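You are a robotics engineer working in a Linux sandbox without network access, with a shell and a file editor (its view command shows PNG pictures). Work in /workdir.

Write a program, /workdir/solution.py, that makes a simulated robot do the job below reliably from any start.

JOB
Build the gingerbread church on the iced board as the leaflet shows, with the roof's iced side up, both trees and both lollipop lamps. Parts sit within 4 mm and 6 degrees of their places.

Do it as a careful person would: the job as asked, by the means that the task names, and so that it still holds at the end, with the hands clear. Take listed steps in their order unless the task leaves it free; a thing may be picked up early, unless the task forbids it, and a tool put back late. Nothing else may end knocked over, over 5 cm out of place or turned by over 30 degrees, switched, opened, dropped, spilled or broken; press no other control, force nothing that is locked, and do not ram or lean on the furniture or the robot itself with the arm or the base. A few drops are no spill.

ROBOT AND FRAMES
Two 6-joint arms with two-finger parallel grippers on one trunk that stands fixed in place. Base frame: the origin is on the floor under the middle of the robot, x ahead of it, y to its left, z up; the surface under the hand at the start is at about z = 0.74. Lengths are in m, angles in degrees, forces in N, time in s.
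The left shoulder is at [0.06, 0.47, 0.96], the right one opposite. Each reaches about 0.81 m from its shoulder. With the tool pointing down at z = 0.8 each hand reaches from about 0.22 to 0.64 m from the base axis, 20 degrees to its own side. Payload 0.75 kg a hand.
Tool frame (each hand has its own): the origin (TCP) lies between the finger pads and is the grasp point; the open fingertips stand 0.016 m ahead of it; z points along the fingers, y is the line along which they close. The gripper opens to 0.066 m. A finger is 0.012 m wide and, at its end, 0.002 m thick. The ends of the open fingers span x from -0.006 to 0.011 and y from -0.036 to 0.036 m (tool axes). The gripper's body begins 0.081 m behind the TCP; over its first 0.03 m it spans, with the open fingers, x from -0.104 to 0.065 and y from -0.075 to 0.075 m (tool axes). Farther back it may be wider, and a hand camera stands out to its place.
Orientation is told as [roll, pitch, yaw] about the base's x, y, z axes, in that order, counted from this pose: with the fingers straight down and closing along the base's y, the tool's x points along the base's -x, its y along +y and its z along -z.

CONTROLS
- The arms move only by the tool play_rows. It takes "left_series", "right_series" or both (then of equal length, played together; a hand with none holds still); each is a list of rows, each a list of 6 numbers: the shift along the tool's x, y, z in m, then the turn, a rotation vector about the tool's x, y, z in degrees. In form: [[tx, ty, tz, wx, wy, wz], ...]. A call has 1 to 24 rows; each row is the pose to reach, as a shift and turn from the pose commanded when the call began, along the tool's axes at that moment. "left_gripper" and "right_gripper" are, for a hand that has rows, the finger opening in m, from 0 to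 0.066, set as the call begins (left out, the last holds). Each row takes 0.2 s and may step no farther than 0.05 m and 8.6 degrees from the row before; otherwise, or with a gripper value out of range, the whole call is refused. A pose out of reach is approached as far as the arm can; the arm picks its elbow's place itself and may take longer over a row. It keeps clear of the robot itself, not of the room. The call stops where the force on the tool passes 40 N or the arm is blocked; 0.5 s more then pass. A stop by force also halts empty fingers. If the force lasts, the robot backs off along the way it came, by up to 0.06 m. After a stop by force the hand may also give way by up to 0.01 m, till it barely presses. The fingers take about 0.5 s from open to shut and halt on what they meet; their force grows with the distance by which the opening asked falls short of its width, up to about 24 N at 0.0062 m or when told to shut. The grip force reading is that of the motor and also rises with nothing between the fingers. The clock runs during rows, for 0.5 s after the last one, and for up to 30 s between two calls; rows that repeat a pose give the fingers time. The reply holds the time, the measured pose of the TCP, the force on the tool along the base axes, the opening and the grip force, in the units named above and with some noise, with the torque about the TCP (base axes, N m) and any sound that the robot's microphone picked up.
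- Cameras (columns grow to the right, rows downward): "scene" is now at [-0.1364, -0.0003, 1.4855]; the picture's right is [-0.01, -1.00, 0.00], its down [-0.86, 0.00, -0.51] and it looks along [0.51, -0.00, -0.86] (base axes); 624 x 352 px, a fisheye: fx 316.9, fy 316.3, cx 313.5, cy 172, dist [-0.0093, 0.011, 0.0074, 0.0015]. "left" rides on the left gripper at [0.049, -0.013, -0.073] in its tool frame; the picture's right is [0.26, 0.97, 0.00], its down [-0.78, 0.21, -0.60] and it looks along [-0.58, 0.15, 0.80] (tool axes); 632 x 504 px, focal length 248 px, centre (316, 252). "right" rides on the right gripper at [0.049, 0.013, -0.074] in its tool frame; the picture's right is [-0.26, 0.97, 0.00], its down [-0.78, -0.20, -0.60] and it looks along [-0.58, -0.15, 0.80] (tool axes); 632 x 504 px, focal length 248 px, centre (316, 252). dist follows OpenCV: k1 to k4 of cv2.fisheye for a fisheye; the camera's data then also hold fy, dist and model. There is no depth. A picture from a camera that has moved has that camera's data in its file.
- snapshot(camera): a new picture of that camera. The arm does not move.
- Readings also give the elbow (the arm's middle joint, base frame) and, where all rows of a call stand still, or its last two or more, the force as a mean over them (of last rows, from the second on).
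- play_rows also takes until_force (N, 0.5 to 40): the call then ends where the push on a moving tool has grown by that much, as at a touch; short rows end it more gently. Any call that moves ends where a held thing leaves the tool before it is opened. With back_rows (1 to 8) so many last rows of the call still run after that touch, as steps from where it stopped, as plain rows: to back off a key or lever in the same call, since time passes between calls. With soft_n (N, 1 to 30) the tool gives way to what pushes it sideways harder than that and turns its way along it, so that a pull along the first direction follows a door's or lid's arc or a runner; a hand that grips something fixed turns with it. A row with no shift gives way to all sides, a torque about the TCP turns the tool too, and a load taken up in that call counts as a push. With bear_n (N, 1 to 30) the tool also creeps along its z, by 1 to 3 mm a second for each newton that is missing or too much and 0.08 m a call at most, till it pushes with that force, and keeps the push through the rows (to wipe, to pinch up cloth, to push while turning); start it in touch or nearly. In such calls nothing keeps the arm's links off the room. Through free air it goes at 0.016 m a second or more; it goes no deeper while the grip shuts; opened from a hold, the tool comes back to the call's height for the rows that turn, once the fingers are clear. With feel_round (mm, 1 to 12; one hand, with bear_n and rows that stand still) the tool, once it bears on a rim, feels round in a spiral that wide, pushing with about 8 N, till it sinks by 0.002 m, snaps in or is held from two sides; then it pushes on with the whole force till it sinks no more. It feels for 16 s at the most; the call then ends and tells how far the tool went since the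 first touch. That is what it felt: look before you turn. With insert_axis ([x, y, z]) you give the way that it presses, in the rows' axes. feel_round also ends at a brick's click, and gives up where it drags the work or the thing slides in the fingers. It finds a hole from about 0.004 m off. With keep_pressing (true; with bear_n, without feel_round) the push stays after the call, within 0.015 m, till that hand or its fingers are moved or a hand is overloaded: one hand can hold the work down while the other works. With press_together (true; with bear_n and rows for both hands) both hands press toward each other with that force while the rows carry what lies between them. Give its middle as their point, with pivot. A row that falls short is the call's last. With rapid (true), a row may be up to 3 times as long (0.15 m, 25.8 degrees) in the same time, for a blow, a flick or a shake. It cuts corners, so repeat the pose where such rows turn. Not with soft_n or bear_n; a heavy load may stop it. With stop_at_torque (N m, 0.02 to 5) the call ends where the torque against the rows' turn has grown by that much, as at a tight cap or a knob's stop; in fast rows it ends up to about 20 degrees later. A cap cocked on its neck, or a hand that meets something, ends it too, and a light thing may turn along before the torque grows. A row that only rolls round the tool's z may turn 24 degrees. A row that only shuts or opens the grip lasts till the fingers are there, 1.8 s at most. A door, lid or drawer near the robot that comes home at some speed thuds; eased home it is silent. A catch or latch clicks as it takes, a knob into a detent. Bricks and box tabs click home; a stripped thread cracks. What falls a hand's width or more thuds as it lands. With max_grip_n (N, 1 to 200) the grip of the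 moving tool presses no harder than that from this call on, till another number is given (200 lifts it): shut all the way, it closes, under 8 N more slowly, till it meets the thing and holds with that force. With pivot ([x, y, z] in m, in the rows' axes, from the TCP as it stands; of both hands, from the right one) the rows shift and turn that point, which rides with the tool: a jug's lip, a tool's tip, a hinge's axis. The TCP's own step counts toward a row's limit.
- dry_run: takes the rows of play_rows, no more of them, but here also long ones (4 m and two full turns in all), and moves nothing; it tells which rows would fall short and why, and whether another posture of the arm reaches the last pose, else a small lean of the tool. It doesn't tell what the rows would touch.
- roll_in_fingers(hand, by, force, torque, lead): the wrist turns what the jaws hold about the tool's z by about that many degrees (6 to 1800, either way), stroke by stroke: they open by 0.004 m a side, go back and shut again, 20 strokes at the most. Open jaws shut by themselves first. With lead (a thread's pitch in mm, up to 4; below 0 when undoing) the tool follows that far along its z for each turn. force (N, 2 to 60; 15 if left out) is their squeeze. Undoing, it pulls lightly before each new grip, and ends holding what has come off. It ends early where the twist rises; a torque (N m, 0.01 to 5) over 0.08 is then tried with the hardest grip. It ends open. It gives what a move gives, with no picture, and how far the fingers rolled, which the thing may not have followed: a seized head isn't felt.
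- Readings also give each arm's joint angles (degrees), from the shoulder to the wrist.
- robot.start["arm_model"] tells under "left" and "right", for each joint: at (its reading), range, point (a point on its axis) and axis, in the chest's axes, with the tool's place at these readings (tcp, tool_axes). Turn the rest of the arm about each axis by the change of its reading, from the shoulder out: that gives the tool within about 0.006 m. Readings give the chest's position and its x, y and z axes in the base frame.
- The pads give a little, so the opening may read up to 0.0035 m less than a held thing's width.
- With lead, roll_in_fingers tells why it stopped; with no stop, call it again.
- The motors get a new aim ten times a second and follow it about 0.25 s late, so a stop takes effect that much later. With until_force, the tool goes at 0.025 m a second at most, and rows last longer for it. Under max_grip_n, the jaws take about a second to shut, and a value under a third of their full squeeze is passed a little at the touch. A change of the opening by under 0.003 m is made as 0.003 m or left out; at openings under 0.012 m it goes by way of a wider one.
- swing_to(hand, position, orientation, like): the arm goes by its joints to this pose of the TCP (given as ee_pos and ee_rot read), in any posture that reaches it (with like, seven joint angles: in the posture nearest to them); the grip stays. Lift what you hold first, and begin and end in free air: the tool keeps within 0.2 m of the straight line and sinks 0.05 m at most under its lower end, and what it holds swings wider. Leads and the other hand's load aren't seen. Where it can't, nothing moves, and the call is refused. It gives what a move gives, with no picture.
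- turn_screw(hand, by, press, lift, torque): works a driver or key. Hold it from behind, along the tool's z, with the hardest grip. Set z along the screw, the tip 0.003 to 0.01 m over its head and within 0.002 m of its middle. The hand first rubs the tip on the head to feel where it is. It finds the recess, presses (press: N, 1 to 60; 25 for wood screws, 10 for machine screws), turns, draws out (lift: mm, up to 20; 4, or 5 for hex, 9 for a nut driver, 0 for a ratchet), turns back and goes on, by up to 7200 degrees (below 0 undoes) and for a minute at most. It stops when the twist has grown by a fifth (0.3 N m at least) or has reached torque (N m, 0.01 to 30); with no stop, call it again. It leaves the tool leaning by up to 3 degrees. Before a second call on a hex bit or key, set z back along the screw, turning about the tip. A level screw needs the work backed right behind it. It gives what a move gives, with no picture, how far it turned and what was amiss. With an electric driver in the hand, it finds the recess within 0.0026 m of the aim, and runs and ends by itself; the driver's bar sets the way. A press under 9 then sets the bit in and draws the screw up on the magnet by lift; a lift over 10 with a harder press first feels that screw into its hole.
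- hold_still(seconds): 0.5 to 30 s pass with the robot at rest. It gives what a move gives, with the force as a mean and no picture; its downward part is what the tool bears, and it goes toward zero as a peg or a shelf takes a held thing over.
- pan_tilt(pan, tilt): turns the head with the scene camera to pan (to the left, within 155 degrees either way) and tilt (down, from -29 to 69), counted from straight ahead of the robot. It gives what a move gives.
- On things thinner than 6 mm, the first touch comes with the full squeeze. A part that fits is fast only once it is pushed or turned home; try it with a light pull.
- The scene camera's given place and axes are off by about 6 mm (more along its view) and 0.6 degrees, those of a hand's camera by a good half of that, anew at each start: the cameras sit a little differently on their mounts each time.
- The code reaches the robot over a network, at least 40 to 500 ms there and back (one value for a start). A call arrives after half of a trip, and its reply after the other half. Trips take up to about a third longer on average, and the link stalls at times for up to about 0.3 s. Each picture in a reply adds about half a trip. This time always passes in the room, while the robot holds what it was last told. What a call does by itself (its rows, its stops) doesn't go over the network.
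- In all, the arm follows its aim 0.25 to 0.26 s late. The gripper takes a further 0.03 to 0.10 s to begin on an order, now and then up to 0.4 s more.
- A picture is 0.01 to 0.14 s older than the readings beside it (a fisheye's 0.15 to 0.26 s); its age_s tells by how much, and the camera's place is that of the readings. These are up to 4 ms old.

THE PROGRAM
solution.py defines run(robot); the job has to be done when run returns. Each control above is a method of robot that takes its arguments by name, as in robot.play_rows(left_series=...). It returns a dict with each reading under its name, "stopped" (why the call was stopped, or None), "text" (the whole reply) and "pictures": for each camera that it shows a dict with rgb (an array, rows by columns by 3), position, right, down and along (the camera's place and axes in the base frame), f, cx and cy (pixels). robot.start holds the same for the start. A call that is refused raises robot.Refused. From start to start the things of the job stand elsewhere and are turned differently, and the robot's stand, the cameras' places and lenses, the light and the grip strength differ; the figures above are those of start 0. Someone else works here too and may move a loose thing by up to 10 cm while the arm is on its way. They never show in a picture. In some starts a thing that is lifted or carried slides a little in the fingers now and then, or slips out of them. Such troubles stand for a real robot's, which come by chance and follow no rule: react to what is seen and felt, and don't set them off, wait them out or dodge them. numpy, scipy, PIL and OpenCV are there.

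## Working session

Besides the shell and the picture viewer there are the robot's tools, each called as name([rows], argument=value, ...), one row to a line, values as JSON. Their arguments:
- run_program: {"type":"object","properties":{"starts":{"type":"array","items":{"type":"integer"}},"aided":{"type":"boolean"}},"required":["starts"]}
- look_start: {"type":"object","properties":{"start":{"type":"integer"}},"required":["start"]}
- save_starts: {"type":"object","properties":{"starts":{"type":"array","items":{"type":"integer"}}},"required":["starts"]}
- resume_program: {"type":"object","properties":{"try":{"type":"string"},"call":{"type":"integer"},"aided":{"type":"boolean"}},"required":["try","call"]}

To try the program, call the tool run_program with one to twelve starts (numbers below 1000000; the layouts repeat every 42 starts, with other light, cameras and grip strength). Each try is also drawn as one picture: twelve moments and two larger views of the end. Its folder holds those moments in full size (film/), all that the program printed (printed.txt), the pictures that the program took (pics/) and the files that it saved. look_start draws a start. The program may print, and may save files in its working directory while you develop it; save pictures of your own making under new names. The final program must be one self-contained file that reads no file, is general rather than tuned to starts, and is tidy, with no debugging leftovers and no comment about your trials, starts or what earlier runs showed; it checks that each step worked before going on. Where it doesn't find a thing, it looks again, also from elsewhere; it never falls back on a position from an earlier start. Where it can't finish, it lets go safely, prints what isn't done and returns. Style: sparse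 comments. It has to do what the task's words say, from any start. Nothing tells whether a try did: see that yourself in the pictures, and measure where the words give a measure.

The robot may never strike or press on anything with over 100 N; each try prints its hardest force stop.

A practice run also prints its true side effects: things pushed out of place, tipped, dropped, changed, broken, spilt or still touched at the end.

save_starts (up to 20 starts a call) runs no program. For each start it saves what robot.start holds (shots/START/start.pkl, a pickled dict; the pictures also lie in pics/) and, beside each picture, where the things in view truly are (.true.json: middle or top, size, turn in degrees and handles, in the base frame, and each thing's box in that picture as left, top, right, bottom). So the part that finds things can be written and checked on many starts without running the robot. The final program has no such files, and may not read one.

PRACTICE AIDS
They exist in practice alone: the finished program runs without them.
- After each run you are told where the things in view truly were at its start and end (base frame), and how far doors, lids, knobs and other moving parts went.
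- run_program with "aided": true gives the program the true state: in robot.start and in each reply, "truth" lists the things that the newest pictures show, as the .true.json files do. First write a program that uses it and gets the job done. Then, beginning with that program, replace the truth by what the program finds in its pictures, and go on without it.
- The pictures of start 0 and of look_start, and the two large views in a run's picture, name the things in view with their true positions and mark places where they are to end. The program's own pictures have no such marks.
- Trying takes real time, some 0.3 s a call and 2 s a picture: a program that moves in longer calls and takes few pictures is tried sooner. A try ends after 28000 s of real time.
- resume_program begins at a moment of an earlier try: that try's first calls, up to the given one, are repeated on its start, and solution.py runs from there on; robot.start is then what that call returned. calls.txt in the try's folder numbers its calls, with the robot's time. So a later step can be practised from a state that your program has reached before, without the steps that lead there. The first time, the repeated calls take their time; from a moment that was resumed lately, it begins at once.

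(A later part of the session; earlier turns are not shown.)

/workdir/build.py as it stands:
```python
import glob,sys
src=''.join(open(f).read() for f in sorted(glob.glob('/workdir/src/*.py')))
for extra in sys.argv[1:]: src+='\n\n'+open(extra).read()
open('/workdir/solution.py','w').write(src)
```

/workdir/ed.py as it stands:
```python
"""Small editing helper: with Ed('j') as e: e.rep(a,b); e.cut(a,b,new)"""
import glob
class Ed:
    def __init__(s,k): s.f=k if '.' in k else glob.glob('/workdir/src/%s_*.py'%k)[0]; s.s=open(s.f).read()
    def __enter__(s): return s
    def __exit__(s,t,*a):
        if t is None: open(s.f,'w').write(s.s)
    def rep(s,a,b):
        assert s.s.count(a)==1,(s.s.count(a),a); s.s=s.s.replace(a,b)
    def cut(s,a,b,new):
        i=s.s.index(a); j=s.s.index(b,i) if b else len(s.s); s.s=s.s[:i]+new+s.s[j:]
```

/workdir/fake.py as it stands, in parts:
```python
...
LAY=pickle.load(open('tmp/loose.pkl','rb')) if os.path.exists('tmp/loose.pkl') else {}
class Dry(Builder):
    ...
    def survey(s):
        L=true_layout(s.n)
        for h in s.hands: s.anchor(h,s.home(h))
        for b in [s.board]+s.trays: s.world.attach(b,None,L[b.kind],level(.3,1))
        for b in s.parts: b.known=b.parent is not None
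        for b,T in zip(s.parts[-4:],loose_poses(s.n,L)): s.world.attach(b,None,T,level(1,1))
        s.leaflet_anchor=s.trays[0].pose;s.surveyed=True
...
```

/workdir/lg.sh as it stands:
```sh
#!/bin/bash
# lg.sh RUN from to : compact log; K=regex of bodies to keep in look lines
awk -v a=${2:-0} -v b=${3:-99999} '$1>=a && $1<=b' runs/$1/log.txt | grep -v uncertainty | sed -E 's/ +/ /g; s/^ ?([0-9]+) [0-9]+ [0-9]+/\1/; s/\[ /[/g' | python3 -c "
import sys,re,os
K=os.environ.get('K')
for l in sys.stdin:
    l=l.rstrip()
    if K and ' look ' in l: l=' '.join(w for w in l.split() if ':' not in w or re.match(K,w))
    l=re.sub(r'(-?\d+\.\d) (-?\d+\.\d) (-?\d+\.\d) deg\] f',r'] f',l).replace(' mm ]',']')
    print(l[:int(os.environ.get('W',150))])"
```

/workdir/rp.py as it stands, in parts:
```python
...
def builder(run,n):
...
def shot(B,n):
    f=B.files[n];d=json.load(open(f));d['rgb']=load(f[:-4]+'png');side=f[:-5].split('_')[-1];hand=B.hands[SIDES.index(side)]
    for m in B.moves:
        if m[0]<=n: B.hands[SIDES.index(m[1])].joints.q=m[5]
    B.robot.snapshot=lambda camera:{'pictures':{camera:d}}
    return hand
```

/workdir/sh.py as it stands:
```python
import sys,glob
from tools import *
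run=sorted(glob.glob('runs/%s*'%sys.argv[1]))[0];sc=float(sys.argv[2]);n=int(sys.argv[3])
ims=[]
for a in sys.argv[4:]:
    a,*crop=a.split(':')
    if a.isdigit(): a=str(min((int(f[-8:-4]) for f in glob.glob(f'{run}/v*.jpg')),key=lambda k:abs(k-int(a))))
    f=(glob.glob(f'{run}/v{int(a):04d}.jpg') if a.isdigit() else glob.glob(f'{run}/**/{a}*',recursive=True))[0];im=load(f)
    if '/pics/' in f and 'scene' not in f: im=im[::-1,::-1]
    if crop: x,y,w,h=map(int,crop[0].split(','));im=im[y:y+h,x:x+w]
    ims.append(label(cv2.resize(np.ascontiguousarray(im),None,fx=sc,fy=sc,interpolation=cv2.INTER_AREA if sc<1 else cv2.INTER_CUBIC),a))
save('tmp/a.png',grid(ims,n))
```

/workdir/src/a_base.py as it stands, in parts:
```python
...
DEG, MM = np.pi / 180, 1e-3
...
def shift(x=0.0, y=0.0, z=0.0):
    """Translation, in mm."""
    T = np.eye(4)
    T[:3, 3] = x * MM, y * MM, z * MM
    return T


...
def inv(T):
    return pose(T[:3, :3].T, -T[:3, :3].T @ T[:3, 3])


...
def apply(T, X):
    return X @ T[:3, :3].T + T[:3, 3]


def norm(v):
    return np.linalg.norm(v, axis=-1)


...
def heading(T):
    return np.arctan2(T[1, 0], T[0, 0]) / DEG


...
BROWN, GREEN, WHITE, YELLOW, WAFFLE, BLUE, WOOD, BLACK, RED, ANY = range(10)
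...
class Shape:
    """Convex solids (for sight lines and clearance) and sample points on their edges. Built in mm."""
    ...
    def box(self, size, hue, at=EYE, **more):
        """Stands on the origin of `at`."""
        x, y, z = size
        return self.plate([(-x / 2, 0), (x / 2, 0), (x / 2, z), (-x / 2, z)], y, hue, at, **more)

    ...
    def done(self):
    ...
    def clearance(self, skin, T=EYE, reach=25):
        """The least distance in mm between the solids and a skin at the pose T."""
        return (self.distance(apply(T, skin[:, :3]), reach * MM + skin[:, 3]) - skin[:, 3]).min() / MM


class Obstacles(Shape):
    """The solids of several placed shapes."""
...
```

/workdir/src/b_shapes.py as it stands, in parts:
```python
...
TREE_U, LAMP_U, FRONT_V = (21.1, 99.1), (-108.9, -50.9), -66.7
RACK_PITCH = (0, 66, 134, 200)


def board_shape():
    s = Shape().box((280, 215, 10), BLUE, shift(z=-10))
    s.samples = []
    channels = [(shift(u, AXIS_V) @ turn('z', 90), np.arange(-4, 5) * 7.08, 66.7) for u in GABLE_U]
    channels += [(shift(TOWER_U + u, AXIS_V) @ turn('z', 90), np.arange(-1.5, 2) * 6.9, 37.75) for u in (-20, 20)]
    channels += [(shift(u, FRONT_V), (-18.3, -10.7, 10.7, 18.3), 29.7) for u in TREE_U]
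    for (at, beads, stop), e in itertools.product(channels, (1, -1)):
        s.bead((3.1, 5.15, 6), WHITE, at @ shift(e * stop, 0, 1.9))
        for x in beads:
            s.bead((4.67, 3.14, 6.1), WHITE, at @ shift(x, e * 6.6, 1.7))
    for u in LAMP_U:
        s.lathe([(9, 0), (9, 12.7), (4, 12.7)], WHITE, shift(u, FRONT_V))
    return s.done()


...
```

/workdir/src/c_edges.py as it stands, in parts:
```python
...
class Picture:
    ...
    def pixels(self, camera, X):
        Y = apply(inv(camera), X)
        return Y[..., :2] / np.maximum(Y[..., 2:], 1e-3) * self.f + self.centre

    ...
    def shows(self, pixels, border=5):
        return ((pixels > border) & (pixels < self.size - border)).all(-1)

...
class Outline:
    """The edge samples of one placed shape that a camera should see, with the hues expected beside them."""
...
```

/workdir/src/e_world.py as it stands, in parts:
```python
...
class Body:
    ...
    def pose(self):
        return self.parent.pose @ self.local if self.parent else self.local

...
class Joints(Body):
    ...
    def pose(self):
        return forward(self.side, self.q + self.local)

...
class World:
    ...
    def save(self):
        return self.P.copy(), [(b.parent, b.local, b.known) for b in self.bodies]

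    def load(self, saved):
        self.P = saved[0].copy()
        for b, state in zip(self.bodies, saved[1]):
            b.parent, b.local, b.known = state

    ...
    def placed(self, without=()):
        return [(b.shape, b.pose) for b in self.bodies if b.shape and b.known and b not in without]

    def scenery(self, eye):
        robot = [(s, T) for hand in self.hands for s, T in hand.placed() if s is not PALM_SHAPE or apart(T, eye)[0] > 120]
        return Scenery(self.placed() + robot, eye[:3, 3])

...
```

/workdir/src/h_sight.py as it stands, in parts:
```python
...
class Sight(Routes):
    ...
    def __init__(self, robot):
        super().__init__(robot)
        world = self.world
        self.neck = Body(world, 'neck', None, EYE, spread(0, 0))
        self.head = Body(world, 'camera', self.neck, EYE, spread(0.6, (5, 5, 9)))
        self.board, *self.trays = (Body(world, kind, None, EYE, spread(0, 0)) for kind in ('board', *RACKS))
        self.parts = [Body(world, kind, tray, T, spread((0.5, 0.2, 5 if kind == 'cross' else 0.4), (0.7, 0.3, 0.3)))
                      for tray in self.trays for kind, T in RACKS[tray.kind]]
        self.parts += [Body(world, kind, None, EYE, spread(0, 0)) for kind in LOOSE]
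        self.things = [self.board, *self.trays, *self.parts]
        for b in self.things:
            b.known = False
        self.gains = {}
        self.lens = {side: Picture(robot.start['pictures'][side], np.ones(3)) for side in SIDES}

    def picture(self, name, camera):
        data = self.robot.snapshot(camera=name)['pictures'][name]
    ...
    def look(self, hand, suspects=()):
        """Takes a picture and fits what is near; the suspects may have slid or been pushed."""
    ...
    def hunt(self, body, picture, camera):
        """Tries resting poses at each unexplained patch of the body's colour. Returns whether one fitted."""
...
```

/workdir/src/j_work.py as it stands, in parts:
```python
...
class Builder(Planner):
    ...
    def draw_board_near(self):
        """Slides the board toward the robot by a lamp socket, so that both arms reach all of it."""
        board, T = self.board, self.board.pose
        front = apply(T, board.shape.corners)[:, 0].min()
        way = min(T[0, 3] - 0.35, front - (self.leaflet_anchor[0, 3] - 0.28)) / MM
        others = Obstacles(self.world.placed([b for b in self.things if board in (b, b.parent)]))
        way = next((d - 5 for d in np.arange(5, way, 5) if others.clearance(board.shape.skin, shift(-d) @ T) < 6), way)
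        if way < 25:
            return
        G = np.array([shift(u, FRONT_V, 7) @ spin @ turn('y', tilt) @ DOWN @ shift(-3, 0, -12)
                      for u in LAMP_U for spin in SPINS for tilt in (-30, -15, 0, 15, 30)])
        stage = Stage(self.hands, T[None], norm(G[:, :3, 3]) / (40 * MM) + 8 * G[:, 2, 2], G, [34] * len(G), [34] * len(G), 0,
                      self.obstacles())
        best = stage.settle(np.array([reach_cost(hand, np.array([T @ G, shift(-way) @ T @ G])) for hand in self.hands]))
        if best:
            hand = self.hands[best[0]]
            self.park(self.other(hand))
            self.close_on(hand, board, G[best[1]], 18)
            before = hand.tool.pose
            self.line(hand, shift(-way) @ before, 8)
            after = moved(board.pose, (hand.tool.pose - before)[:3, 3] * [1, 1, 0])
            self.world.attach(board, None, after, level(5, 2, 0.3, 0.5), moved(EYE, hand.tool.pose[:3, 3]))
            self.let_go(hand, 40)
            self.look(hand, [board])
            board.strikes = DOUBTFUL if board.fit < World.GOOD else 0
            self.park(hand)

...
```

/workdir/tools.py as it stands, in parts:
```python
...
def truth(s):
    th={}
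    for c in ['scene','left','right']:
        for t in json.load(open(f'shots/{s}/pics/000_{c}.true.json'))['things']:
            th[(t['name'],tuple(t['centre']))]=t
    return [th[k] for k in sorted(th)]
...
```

View /workdir/tmp/b.png

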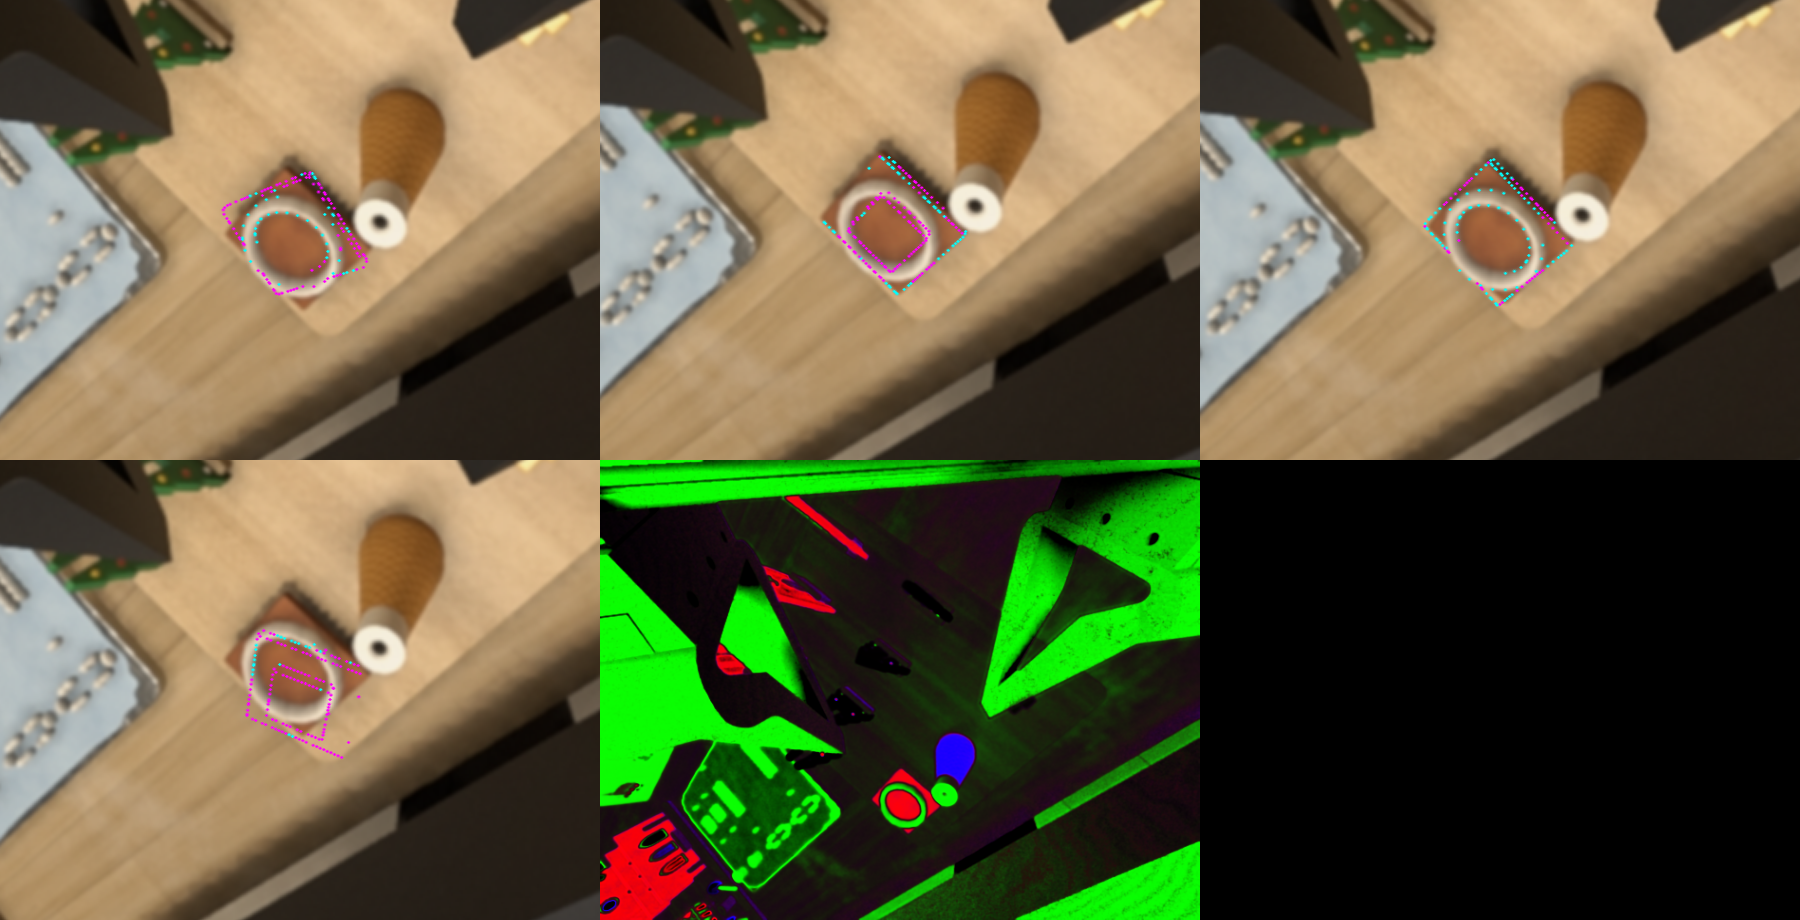

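```bash
cd /workdir && ls runs | tr '\n' ' ' && cat > hb.py <<'EOF'
"""Hunt benchmark on the survey pictures: python3 hb.py RUN..."""
from rp import *
import time
tot={}
for run in sys.argv[1:]:
    cps=sorted(int(f[-8:-4]) for f in glob.glob(f'runs/{run}/state*.pkl'))
    if not cps or not os.path.exists(f'runs/{run}/moves.pkl'): continue
    B=builder(run,cps[0]);W=B.world;B.board.known=False;loose=B.parts[-4:]
    ref={b:(b.pose,b.middle) for b in loose if b.known};sv=W.save();out=[]
    for n in [n for n in B.files if n<35 and 'scene' not in B.files[n]]:
        W.load(sv)
        for b in loose: b.known=False
        h=shot(B,n);pic=B.look(h)
        for b in loose:
            t=time.time();r=B.hunt(b,pic,h.camera);t=time.time()-t
            same=[k for k in ref if k.kind==b.kind]
            d=min([norm(ref[k][1]-b.middle)/MM for k in same],default=999)
            vis=[k for k in [b] if k in ref and pic.shows(pic.pixels(h.camera.pose,apply(ref[k][0],k.shape.corners))).all() and norm(ref[k][1]-h.camera.pose[:3,3])<.42 and len(Outline(k.shape,ref[k][0],pic,h.camera.pose,W.scenery(h.camera.pose)).hue)>25]
            key=('ok' if d<8 else 'OTHER') if r else 'miss' if vis else None
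            if key: out.append('%d:%s:%s%s'%(n,b.kind[:3],key,' %.2f'%b.fit*r+(' %s'%(b.middle*1000).round() if key=='OTHER' else '')));tot[b.kind,key]=tot.get((b.kind,key),0)+1
    print(run,[b.kind for b in loose if b not in ref],' | '.join(out),flush=True)
print(sorted(tot.items()))
EOF
(python3 hb.py 038_start{1,2,4,5} > tmp/h1.txt 2>&1 & python3 hb.py 038_start{6,7,9,30} > tmp/h2.txt 2>&1; wait); cat tmp/h1.txt tmp/h2.txt
```

```text
002_start1 005_start40 006_start35 007_start35 008_start35 009_start3 010_start3 011_start4 012_start7 013_start7 014_start35 015_start35 016_start35 017_start35 018_start35 019_start3 020_start3 021_start3 022_start3 023_start0 024_start0 025_start0 026_start0 027_start0 028_start0 029_start0 030_start10 030_start3 030_start5 031_start35 031_start36 031_start40 031_start5 032_start1 032_start11 032_start19 032_start2 032_start27 032_start32 032_start35 032_start5 033_start1 033_start35 034_start1 034_start35 035_start5 036_start1 036_start3 036_start35 036_start7 037_start1 037_start12 037_start19 037_start24 037_start3 037_start30 037_start35 037_start7 038_start0 038_start1 038_start11 038_start18 038_start2 038_start30 038_start4 038_start5 038_start6 038_start7 038_start8 038_start9 038_start1 [] 10:lol:ok 0.71 | 12:lol:ok 0.79 | 12:lol:ok 0.79 | 14:lol:ok 0.68 | 14:lol:miss | 16:cap:ok 0.68 | 20:cap:miss | 23:cap:ok 0.62 | 25:cap:ok 0.69 | 27:cap:ok 0.62 | 27:spi:ok 0.77 | 31:lol:miss | 33:lol:OTHER 0.70 [330. 369. 752.]
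038_start2 [] 10:lol:ok 0.79 | 12:lol:ok 0.80 | 14:lol:ok 0.81 | 14:lol:ok 0.77 | 25:cap:ok 0.73 | 25:spi:ok 0.78 | 27:cap:ok 0.70 | 27:spi:ok 0.80 | 33:lol:miss
038_start4 ['lollipop'] 12:lol:OTHER 0.81 [392. 313. 749.] | 14:lol:ok 0.78 | 20:lol:OTHER 0.79 [390. 319. 750.] | 25:cap:ok 0.69 | 25:spi:ok 0.79 | 27:cap:OTHER 0.66 [ 352. -106.  753.] | 27:spi:ok 0.73 | 29:lol:OTHER 0.76 [390. 325. 751.]
038_start5 [] 12:lol:ok 0.78 | 12:lol:ok 0.76 | 14:lol:ok 0.77 | 16:lol:OTHER 0.75 [287. 329. 748.] | 16:lol:ok 0.67 | 18:lol:ok 0.78 | 18:lol:ok 0.65 | 20:lol:OTHER 0.73 [286. 328. 750.] | 25:cap:ok 0.75 | 27:cap:ok 0.74 | 27:spi:ok 0.74 | 31:lol:ok 0.73 | 33:lol:ok 0.76
[(('cap', 'OTHER'), 1), (('cap', 'miss'), 1), (('cap', 'ok'), 9), (('lollipop', 'OTHER'), 6), (('lollipop', 'miss'), 3), (('lollipop', 'ok'), 17), (('spire', 'ok'), 6)]
038_start6 ['lollipop'] 12:lol:ok 0.74 | 14:lol:miss | 23:spi:ok 0.78 | 25:cap:ok 0.67 | 25:spi:ok 0.79 | 31:cap:miss
038_start7 ['cap'] 12:lol:ok 0.82 | 12:lol:ok 0.78 | 14:lol:ok 0.79 | 16:lol:ok 0.82 | 16:lol:miss | 18:lol:miss | 20:lol:OTHER 0.83 [282. 346. 750.] | 25:spi:ok 0.74 | 29:lol:OTHER 0.74 [282. 351. 751.] | 29:lol:OTHER 0.74 [343. 314. 750.] | 31:lol:OTHER 0.74 [282. 350. 751.] | 31:lol:miss
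038_start9 [] 10:lol:ok 0.68 | 12:lol:ok 0.76 | 12:lol:miss | 20:cap:miss | 25:cap:ok 0.69 | 25:spi:ok 0.70
038_start30 [] 12:lol:ok 0.78 | 12:lol:ok 0.65 | 14:lol:ok 0.82 | 20:cap:miss | 23:spi:ok 0.81 | 25:cap:ok 0.77 | 25:spi:ok 0.83 | 27:spi:ok 0.80 | 29:lol:ok 0.77 | 29:lol:ok 0.73
[(('cap', 'miss'), 3), (('cap', 'ok'), 3), (('lollipop', 'OTHER'), 4), (('lollipop', 'miss'), 5), (('lollipop', 'ok'), 12), (('spire', 'ok'), 7)]
```

```bash
cd /workdir && python3 sh.py 038_start6 0.7 2 10 12 14 16 && K='lo2' ./lg.sh 038_start4 0 34 | head -30;  K='lo2' ./lg.sh 038_start6 0 34 | head -30
```

```text
1 anchor left adrift False off [-0.06 0.54 -0.68 -0.01 0.24 -0.16]
2 anchor right adrift False off [0.16 0.68 -0.69 0.02 0.31 0.26]
10 look l (16.3s)
12 look l (5.9s)
12 hunt lollipop [398. 322. 749.] 0.80 [0.99 0.11 0.07] [-14.8 -6.9 8.3] tilt 90 yaw 96.0 (4.1s)
14 look l lo21:79/98 (5.7s)
16 look l lo21:71/57 (6.5s)
18 look l
20 look l lo21:82/83
23 look r (4.9s)
25 look r
25 hunt cap [357. -112. 757.] 0.69 [-0.01 -0.01 1. ] - (7.3s)
25 hunt spire [348. -203. 788.] 0.78 [-0.01 0. 1. ] -
27 look r
29 look r
31 look r
33 look r
34 survey
1 anchor left adrift False off [-0.07 0.6 -0.45 0.01 -0.25 -0.07]
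2 anchor right adrift False off [0.18 0.7 -0.59 -0.08 0.2 0.18]
10 look l (8.6s)
12 look l (4.8s)
12 hunt lollipop [375. 336. 748.] 0.74 [-0.99 -0.12 -0. ] -
14 look l lo21:82/58 (5.5s)
16 look l (6.7s)
18 look l
20 look l
23 look r (7.4s)
23 hunt spire [342. -290. 789.] 0.77 [-0. 0. 1.] -
25 look r
25 hunt cap [332. -183. 757.] 0.69 [0.06 -0.02 1. ] - (7.8s)
27 look r
29 look r
31 look r
33 look r
34 survey
```

View /workdir/tmp/a.png

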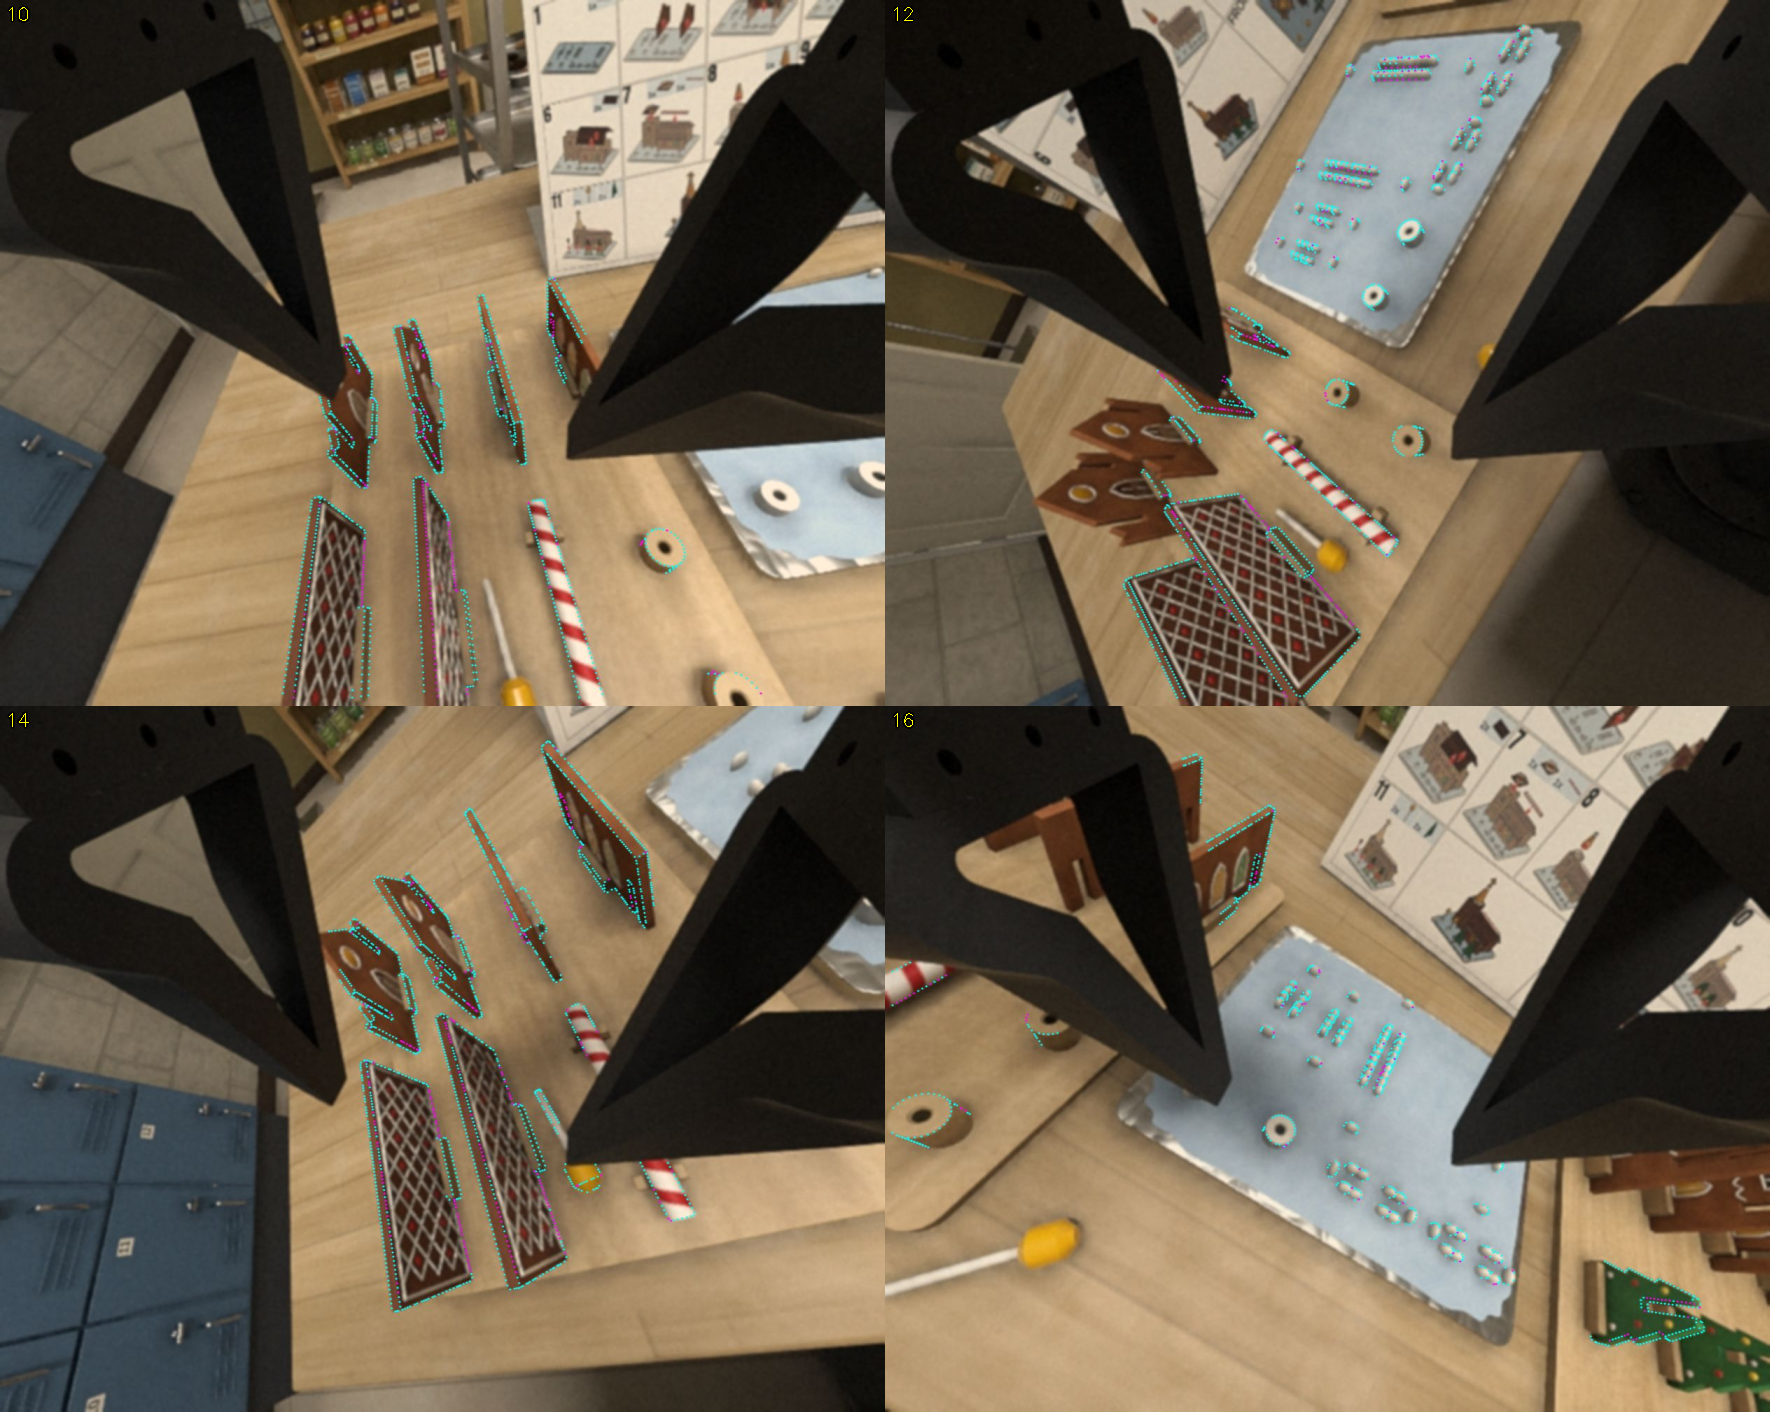

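```bash
cd /workdir && cat fake.py; cat tools.py | head -40; python3 - <<'EOF'
from tools import *
for t in truth(6): print({k:t[k] for k in t if k!='box'})
EOF
```

```text
"""Kinematic stand-in for the robot, with vision replaced by the truth: tests planning only."""
from dev import *
import warnings;warnings.simplefilter("ignore")
class Fake:
    class Refused(Exception): pass
    def __init__(s,n):
        s.start=start(n);s.T={d:read_tool(s.start,d) for d in SIDES};s.open={d:.066 for d in SIDES};s.calls=0;s.rows=0;s.width=6
    def reply(s):
        r={'stopped':None,'text':''};s.calls+=1
        for d in SIDES:
            r[d+'_ee_pos']=s.T[d][:3,3].tolist();r[d+'_ee_rot']=Rotation.from_matrix((s.T[d]@DOWN)[:3,:3]).as_euler('xyz',degrees=True).tolist();r[d+'_opening']=s.open[d]
        return r
    def pan_tilt(s,**k): return s.reply()
    def swing_to(s,hand,position,orientation,like):
        s.T[hand]=pose(Rotation.from_euler('xyz',orientation,degrees=True).as_matrix(),position)@DOWN;return s.reply()
    def play_rows(s,**k):
        for d in SIDES:
            if d+'_series' in k:
                R=np.array(k[d+'_series']);P=[EYE]+[expm(np.r_[r[3:]*DEG,r[:3]]) for r in R];s.rows+=len(R)
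                for a,b in zip(P,P[1:]):
                    mm,dg=apart(a,b);assert mm<50 and dg<8.6,(mm,dg)
                s.T[d]=s.T[d]@P[-1]
                if d+'_gripper' in k: s.open[d]=k[d+'_gripper'] or (s.width-2)*MM
        return s.reply()
LAY=pickle.load(open('tmp/loose.pkl','rb')) if os.path.exists('tmp/loose.pkl') else {}
class Dry(Builder):
    def __init__(s,n):
        super().__init__(Fake(n));s.n=n;s.notes=[];s.looks=0
        for h in s.hands: h.lead[:]=0;h.learn=lambda *a:None
    def survey(s):
        L=true_layout(s.n)
        for h in s.hands: s.anchor(h,s.home(h))
        for b in [s.board]+s.trays: s.world.attach(b,None,L[b.kind],level(.3,1))
        for b in s.parts: b.known=b.parent is not None
        for b,T in zip(s.parts[-4:],loose_poses(s.n,L)): s.world.attach(b,None,T,level(1,1))
        s.leaflet_anchor=s.trays[0].pose;s.surveyed=True
    def look(s,hand,suspects=()):
        s.looks+=1
        for b in s.things: b.fit,b.seen=.8,100
        return True
    def watch(s,hand,focus,bodies,error,distances=(140,270),suspects=(),**limits):
        v=s.viewpoints(hand,focus,distances,3,**limits)
        if not any(s.travel(hand,q,66) for q in v): s.notes.append('noview')
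        s.world.P*=1e-3
        return s.look(hand)
    def close_on(s,hand,body,G,width): s.robot.width=width;super().close_on(hand,body,G,width)
    def plan(s,part,goal):
        t=time.time();holds,rel=super().plan(part,goal)
        if part.parent not in [h.tool for h in s.hands]: s.notes.append(''.join(h[0].side[0].upper() for h in holds)+('(%.0f)'%(time.time()-t) if time.time()-t>5 else ''))
        return holds,rel
def rest(kind,R,xy,z0):
    T=R.copy();T[:3,3]=np.r_[xy,z0-apply(R,SHAPES[kind].corners)[:,2].min()];return T
def loose_poses(n,L):
    out=[L['right tray']@shift(-230,-20,6),L['right tray']@shift(-230,-110,0)];rng=np.random.default_rng(n)
    if n%42 in (11,18,20,28,41): out[1]=L['right tray']@rest('spire',turn('z',rng.uniform(0,360))@turn('y',99),[-.23,-.11],0)
    lol=LAY[n%42][:2];out+=lol
    for x in (-145,-210)[:2-len(lol)]: out.append(L['left tray']@shift(x,0,0))
    return out
if __name__=='__main__':
    for n in map(int,sys.argv[1:]):
        t=time.time();B=Dry(n);B.survey();x0=B.board.pose[0,3]
        try:
            B.draw_board_near()
            for g in B.goals: B.tidy_up();B.install(g)
        except Failed as e: B.notes.append('FAILED '+str(e))
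        print(n,'bx %.3f->%.3f by %.2f'%(x0,B.board.pose[0,3],B.board.pose[1,3]),' '.join(B.notes),'calls',B.robot.calls,'rows',B.robot.rows,'%.0fs'%(time.time()-t),flush=True)
import json,pickle,numpy as np,cv2
def truth(s):
    th={}
    for c in ['scene','left','right']:
        for t in json.load(open(f'shots/{s}/pics/000_{c}.true.json'))['things']:
            th[(t['name'],tuple(t['centre']))]=t
    return [th[k] for k in sorted(th)]
def start(s): return pickle.load(open(f'shots/{s}/start.pkl','rb'))
def save(name,rgb): cv2.imwrite(name,np.ascontiguousarray(rgb[...,::-1]))
def grid(ims,n):
    h=max(i.shape[0] for i in ims);w=max(i.shape[1] for i in ims)
    rows=(len(ims)+n-1)//n
    o=np.zeros((rows*h,n*w,3),np.uint8)
    for k,i in enumerate(ims):
        o[k//n*h:k//n*h+i.shape[0],k%n*w:k%n*w+i.shape[1]]=i
    return o
def label(im,t):
    im=np.ascontiguousarray(im).copy();cv2.putText(im,str(t),(5,20),0,0.6,(0,0,0),3);cv2.putText(im,str(t),(5,20),0,0.6,(255,255,0),1);return im
def load(f): return cv2.imread(f)[...,::-1]
def sheet(files,out,n=3,rot=True,scale=1):
    ims=[]
    for f in files:
        im=load(f)
        if rot and 'scene' not in f: im=im[::-1,::-1]
        if scale!=1: im=cv2.resize(np.ascontiguousarray(im),None,fx=scale,fy=scale,interpolation=cv2.INTER_CUBIC)
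        ims.append(label(im,f.split('/')[-1]))
    save(out,grid(ims,n))
def log(run): return pickle.load(open(f'runs/{run}/log.pkl','rb'))
def snaps(run): return [(e[1],e[2],e[3]['pictures'][e[1]],e[3]) for e in log(run) if e[0]=='snap']
def show(S,ids,out,n=3,scale=1):
    save(out,grid([label(cv2.resize(np.ascontiguousarray(S[i][2]['rgb'][::-1,::-1]),None,fx=scale,fy=scale,interpolation=cv2.INTER_CUBIC),f'{i} {S[i][1]}') for i in ids],n))
{'name': 'cookie tree half', 'centre': [0.456, -0.165, 0.779], 'size': [0.052, 0.006, 0.062], 'yaw': 1.0, 'tilt': 0, 'foot_top_z': [0.748, 0.81]}
{'name': 'cookie tree half', 'centre': [0.458, -0.231, 0.779], 'size': [0.052, 0.006, 0.062], 'yaw': 1.0, 'tilt': 0, 'foot_top_z': [0.748, 0.81]}
{'name': 'cookie tree half', 'centre': [0.459, -0.299, 0.785], 'size': [0.052, 0.006, 0.074], 'yaw': 1.0, 'tilt': 0, 'foot_top_z': [0.748, 0.822]}
{'name': 'cookie tree half', 'centre': [0.46, -0.365, 0.785], 'size': [0.052, 0.006, 0.074], 'yaw': 1.0, 'tilt': 0, 'foot_top_z': [0.748, 0.822]}
{'name': 'gingerbread gable', 'centre': [0.56, 0.364, 0.804], 'size': [0.126, 0.006, 0.112], 'yaw': 0.0, 'tilt': 0, 'foot_top_z': [0.748, 0.86]}
{'name': 'gingerbread gable', 'centre': [0.56, 0.43, 0.804], 'size': [0.126, 0.006, 0.112], 'yaw': 0.0, 'tilt': 0, 'foot_top_z': [0.748, 0.86]}
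{'name': 'iced cake board', 'centre': [0.502, 0.041, 0.751], 'size': [0.28, 0.215, 0.023], 'yaw': -89.0, 'tilt': 0, 'foot_top_z': [0.74, 0.763]}
{'name': 'lollipop', 'centre': [0.316, 0.172, 0.746], 'size': [0.018, 0.018, 0.069], 'yaw': 38.0, 'tilt': 83, 'foot_top_z': [0.73, 0.763]}
{'name': 'nave wall', 'centre': [0.56, 0.23, 0.781], 'size': [0.14, 0.006, 0.066], 'yaw': 0.0, 'tilt': 0, 'foot_top_z': [0.748, 0.814]}
{'name': 'nave wall', 'centre': [0.56, 0.296, 0.781], 'size': [0.14, 0.006, 0.066], 'yaw': 0.0, 'tilt': 0, 'foot_top_z': [0.748, 0.814]}
{'name': 'roof panel', 'centre': [0.39, 0.364, 0.785], 'size': [0.146, 0.006, 0.074], 'yaw': 0.0, 'tilt': 0, 'foot_top_z': [0.748, 0.822]}
{'name': 'roof panel', 'centre': [0.39, 0.43, 0.785], 'size': [0.146, 0.006, 0.074], 'yaw': 0.0, 'tilt': 0, 'foot_top_z': [0.748, 0.822]}
{'name': 'tower wall', 'centre': [0.571, -0.163, 0.81], 'size': [0.068, 0.006, 0.125], 'yaw': 1.0, 'tilt': 0, 'foot_top_z': [0.748, 0.873]}
{'name': 'tower wall', 'centre': [0.573, -0.229, 0.81], 'size': [0.068, 0.006, 0.125], 'yaw': 1.0, 'tilt': 0, 'foot_top_z': [0.748, 0.873]}
{'name': 'tower wall', 'centre': [0.574, -0.297, 0.81], 'size': [0.068, 0.006, 0.125], 'yaw': 1.0, 'tilt': 0, 'foot_top_z': [0.748, 0.873]}
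{'name': 'tower wall', 'centre': [0.575, -0.363, 0.81], 'size': [0.068, 0.006, 0.125], 'yaw': 1.0, 'tilt': 0, 'foot_top_z': [0.748, 0.873]}
```

```bash
cd /workdir && cat > tmp/way.py <<'EOF'
import sys; sys.path.insert(0,'.')
from fake import *
for n in range(42):
    B=Dry(n);B.survey();board=B.board;T=board.pose
    front = apply(T, board.shape.corners)[:, 0].min()
    way = min(T[0, 3] - 0.35, front - (B.leaflet_anchor[0, 3] - 0.28)) / MM
    res=[]
    for loose in (0,1):
        others = Obstacles(B.world.placed([b for b in B.things if board in (b, b.parent) or (not loose and b in B.parts[-4:])]))
        res.append(next((d - 5 for d in np.arange(5, way, 5) if others.clearance(board.shape.skin, shift(-d) @ T) < 6), way))
    print(n,'board %.3f %.3f %4.0f way %.0f %.0f %.0f'%(*T[:2,3],heading(T),way,*res),len(LAY[n]),[(apply(L,np.array([0,0,.035]))[:2]*1000).round().tolist() for L in LAY[n]], '<<<' if res[1]<res[0]-5 else '')
EOF
python3 tmp/way.py
```

```text
0 board 0.511 0.036  -91 way 121 121 121 1 [[305.0, 499.0]] 
1 board 0.439 0.123  -90 way 89 89 89 1 [[333.0, 364.0]] 
2 board 0.505 0.030  -90 way 117 117 117 1 [[442.0, 217.0]] 
3 board 0.405 0.030  -90 way 55 55 55 2 [[266.0, 219.0], [343.0, 221.0]] 
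4 board 0.512 0.081  -88 way 120 120 120 1 [[384.0, 316.0]] 
5 board 0.360 0.137   93 way 10 10 10 2 [[290.0, 323.0], [248.0, 335.0]] 
6 board 0.502 0.041  -89 way 112 112 70 2 [[317.0, 171.0], [381.0, 335.0]] <<<
7 board 0.405 0.130  -90 way 55 55 55 2 [[342.0, 305.0], [282.0, 341.0]] 
8 board 0.497 0.036  -92 way 105 105 105 2 [[346.0, 264.0], [346.0, 216.0]] 
9 board 0.420 0.021  -85 way 70 70 70 1 [[368.0, 221.0]] 
10 board 0.474 0.139  -90 way 124 124 95 2 [[322.0, 317.0], [289.0, 293.0]] <<<
11 board 0.517 -0.059  -90 way 129 129 129 1 [[381.0, 227.0]] 
12 board 0.405 0.130  -90 way 55 55 55 0 [] 
13 board 0.462 0.029  -91 way 72 72 72 1 [[337.0, 211.0]] 
14 board 0.459 -0.025  -89 way 109 109 109 1 [[361.0, 123.0]] 
15 board 0.435 0.077  -91 way 85 85 85 1 [[307.0, 314.0]] 
16 board 0.422 -0.062  -92 way 72 72 72 1 [[317.0, 132.0]] 
17 board 0.423 0.229  -86 way 73 73 73 2 [[248.0, 408.0], [363.0, 430.0]] 
18 board 0.386 0.130 -177 way 36 36 36 1 [[347.0, 310.0]] 
19 board 0.421 0.118 -177 way 71 71 71 2 [[275.0, 369.0], [348.0, 306.0]] 
20 board 0.453 0.106   -4 way 76 76 76 1 [[287.0, 363.0]] 
21 board 0.405 0.130  -90 way 55 55 55 1 [[293.0, 314.0]] 
22 board 0.466 -0.018  -94 way 116 116 116 1 [[313.0, 179.0]] 
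23 board 0.505 0.230  -90 way 117 117 117 2 [[397.0, 414.0], [439.0, 402.0]] 
24 board 0.455 0.080  -90 way 105 105 105 2 [[291.0, 242.0], [394.0, 282.0]] 
25 board 0.392 0.025  -94 way 42 42 42 2 [[348.0, 230.0], [317.0, 231.0]] 
26 board 0.474 -0.020  -90 way 124 124 124 1 [[296.0, 206.0]] 
27 board 0.460 0.077  173 way 28 28 28 1 [[369.0, 273.0]] 
28 board 0.489 0.032  -88 way 139 139 139 2 [[298.0, 190.0], [347.0, 221.0]] 
29 board 0.547 0.028  -90 way 159 159 159 1 [[417.0, 210.0]] 
30 board 0.405 0.080  -90 way 55 55 55 2 [[278.0, 236.0], [287.0, 284.0]] 
31 board 0.444 0.029  -89 way 94 94 94 2 [[337.0, 250.0], [379.0, 229.0]] 
32 board 0.360 0.102 -175 way 10 10 10 2 [[249.0, 298.0], [290.0, 360.0]] 
33 board 0.405 0.030  -90 way 55 55 55 1 [[288.0, 248.0]] 
34 board 0.505 0.030  -90 way 117 117 117 2 [[381.0, 342.0], [410.0, 200.0]] 
35 board 0.409 0.140  -90 way 59 59 59 1 [[338.0, 317.0]] 
36 board 0.394 0.243  -90 way 44 44 44 2 [[266.0, 530.0], [250.0, 435.0]] 
37 board 0.495 0.026 -178 way 71 71 71 1 [[449.0, 223.0]] 
38 board 0.505 0.130  -90 way 117 117 117 2 [[381.0, 308.0], [418.0, 298.0]] 
39 board 0.474 0.181  -89 way 124 124 124 1 [[321.0, 379.0]] 
40 board 0.455 0.080  -90 way 105 105 105 2 [[345.0, 276.0], [302.0, 280.0]] 
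41 board 0.505 0.080  -90 way 117 117 117 1 [[384.0, 246.0]] 
```

```bash
cd /workdir && cat > tmp/e4.py <<'EOF'
import sys; sys.path.insert(0,'.')
from ed import Ed
with Ed('b') as e:
    e.rep("""    s = Shape().box((280, 215, 10), BLUE, shift(z=-10))
    s.samples = []
""", """    s = Shape().box((280, 215, 10), BLUE, shift(z=-10))
    s.samples = []
""")
    e.rep("RACK_PITCH = (0, 66, 134, 200)\n", "RACK_PITCH = (0, 66, 134, 200)\nBOARD_RIM = Shape().box((280, 215, 6), BLUE, shift(z=-9)).done().skin\n")
with Ed('j') as e:
    e.cut("        others = Obstacles(self.world.placed([b for b in self.things if board in", "        if way < 25:", """        for b in self.things:
            if b.known and not b.parent and b is not board:
                gaps = [b.shape.clearance(BOARD_RIM, inv(b.pose) @ shift(-d) @ T) for d in np.arange(0, way + 5, 5)]
                least = min(gaps[0] - 1, 4 if b in self.trays else 20)
                way = next((5 * k - 5 for k, gap in enumerate(gaps) if gap < least), way)
""")
    e.rep("""        if way < 25:
            return
        G = np""", """        if way < 25:
            return
        G = np""")
EOF
python3 tmp/e4.py; python3 build.py; cat > tmp/way.py <<'EOF'
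import sys; sys.path.insert(0,'.')
from fake import *
for n in range(42):
    B=Dry(n);B.survey();board=B.board;T=board.pose
    front = apply(T, board.shape.corners)[:, 0].min()
    way0=way = min(T[0, 3] - 0.35, front - (B.leaflet_anchor[0, 3] - 0.28)) / MM
    res=[]
    for b in B.things:
        if b.known and not b.parent and b is not board:
            gaps = [b.shape.clearance(BOARD_RIM, inv(b.pose) @ shift(-d) @ T) for d in np.arange(0, way + 5, 5)]
            least = min(gaps[0] - 1, 4 if b in B.trays else 20)
            new = next((5 * k - 5 for k, gap in enumerate(gaps) if gap < least), way)
            if new<way or min(gaps)<12: res.append('%s %.0f gap0 %.0f min %.0f'%(b.kind,new,gaps[0],min(gaps)))
            way=new
    if res: print(n,'board %.3f %.3f %4.0f way %.0f -> %.0f'%(*T[:2,3],heading(T),way0,way),res)
EOF
python3 tmp/way.py
```

```text
2 board 0.505 0.030  -90 way 117 -> 117 ['lollipop 117 gap0 12 min 11']
3 board 0.405 0.030  -90 way 55 -> 15 ['lollipop 15 gap0 25 min 15']
5 board 0.360 0.137   93 way 10 -> 10 ['lollipop 10 gap0 17 min 16']
6 board 0.502 0.041  -89 way 112 -> 20 ['lollipop 20 gap0 25 min -6']
7 board 0.405 0.130  -90 way 55 -> 55 ['lollipop 55 gap0 4 min 3']
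10 board 0.474 0.139  -90 way 124 -> 25 ['lollipop 25 gap0 25 min 7']
14 board 0.459 -0.025  -89 way 109 -> 0 ['lollipop 0 gap0 2 min -4']
22 board 0.466 -0.018  -94 way 116 -> 25 ['lollipop 25 gap0 25 min 14']
23 board 0.505 0.230  -90 way 117 -> 117 ['lollipop 117 gap0 10 min 10', 'lollipop 117 gap0 2 min 1']
24 board 0.455 0.080  -90 way 105 -> 50 ['lollipop 50 gap0 25 min 2']
28 board 0.489 0.032  -88 way 139 -> 15 ['lollipop 65 gap0 25 min 2', 'lollipop 15 gap0 25 min 17']
29 board 0.547 0.028  -90 way 159 -> 50 ['lollipop 50 gap0 25 min 17']
30 board 0.405 0.080  -90 way 55 -> 40 ['lollipop 40 gap0 7 min 5']
34 board 0.505 0.030  -90 way 117 -> 15 ['lollipop 15 gap0 25 min 15']
38 board 0.505 0.130  -90 way 117 -> 0 ['lollipop 0 gap0 7 min 3']
41 board 0.505 0.080  -90 way 117 -> 0 ['lollipop 0 gap0 20 min 2']
```

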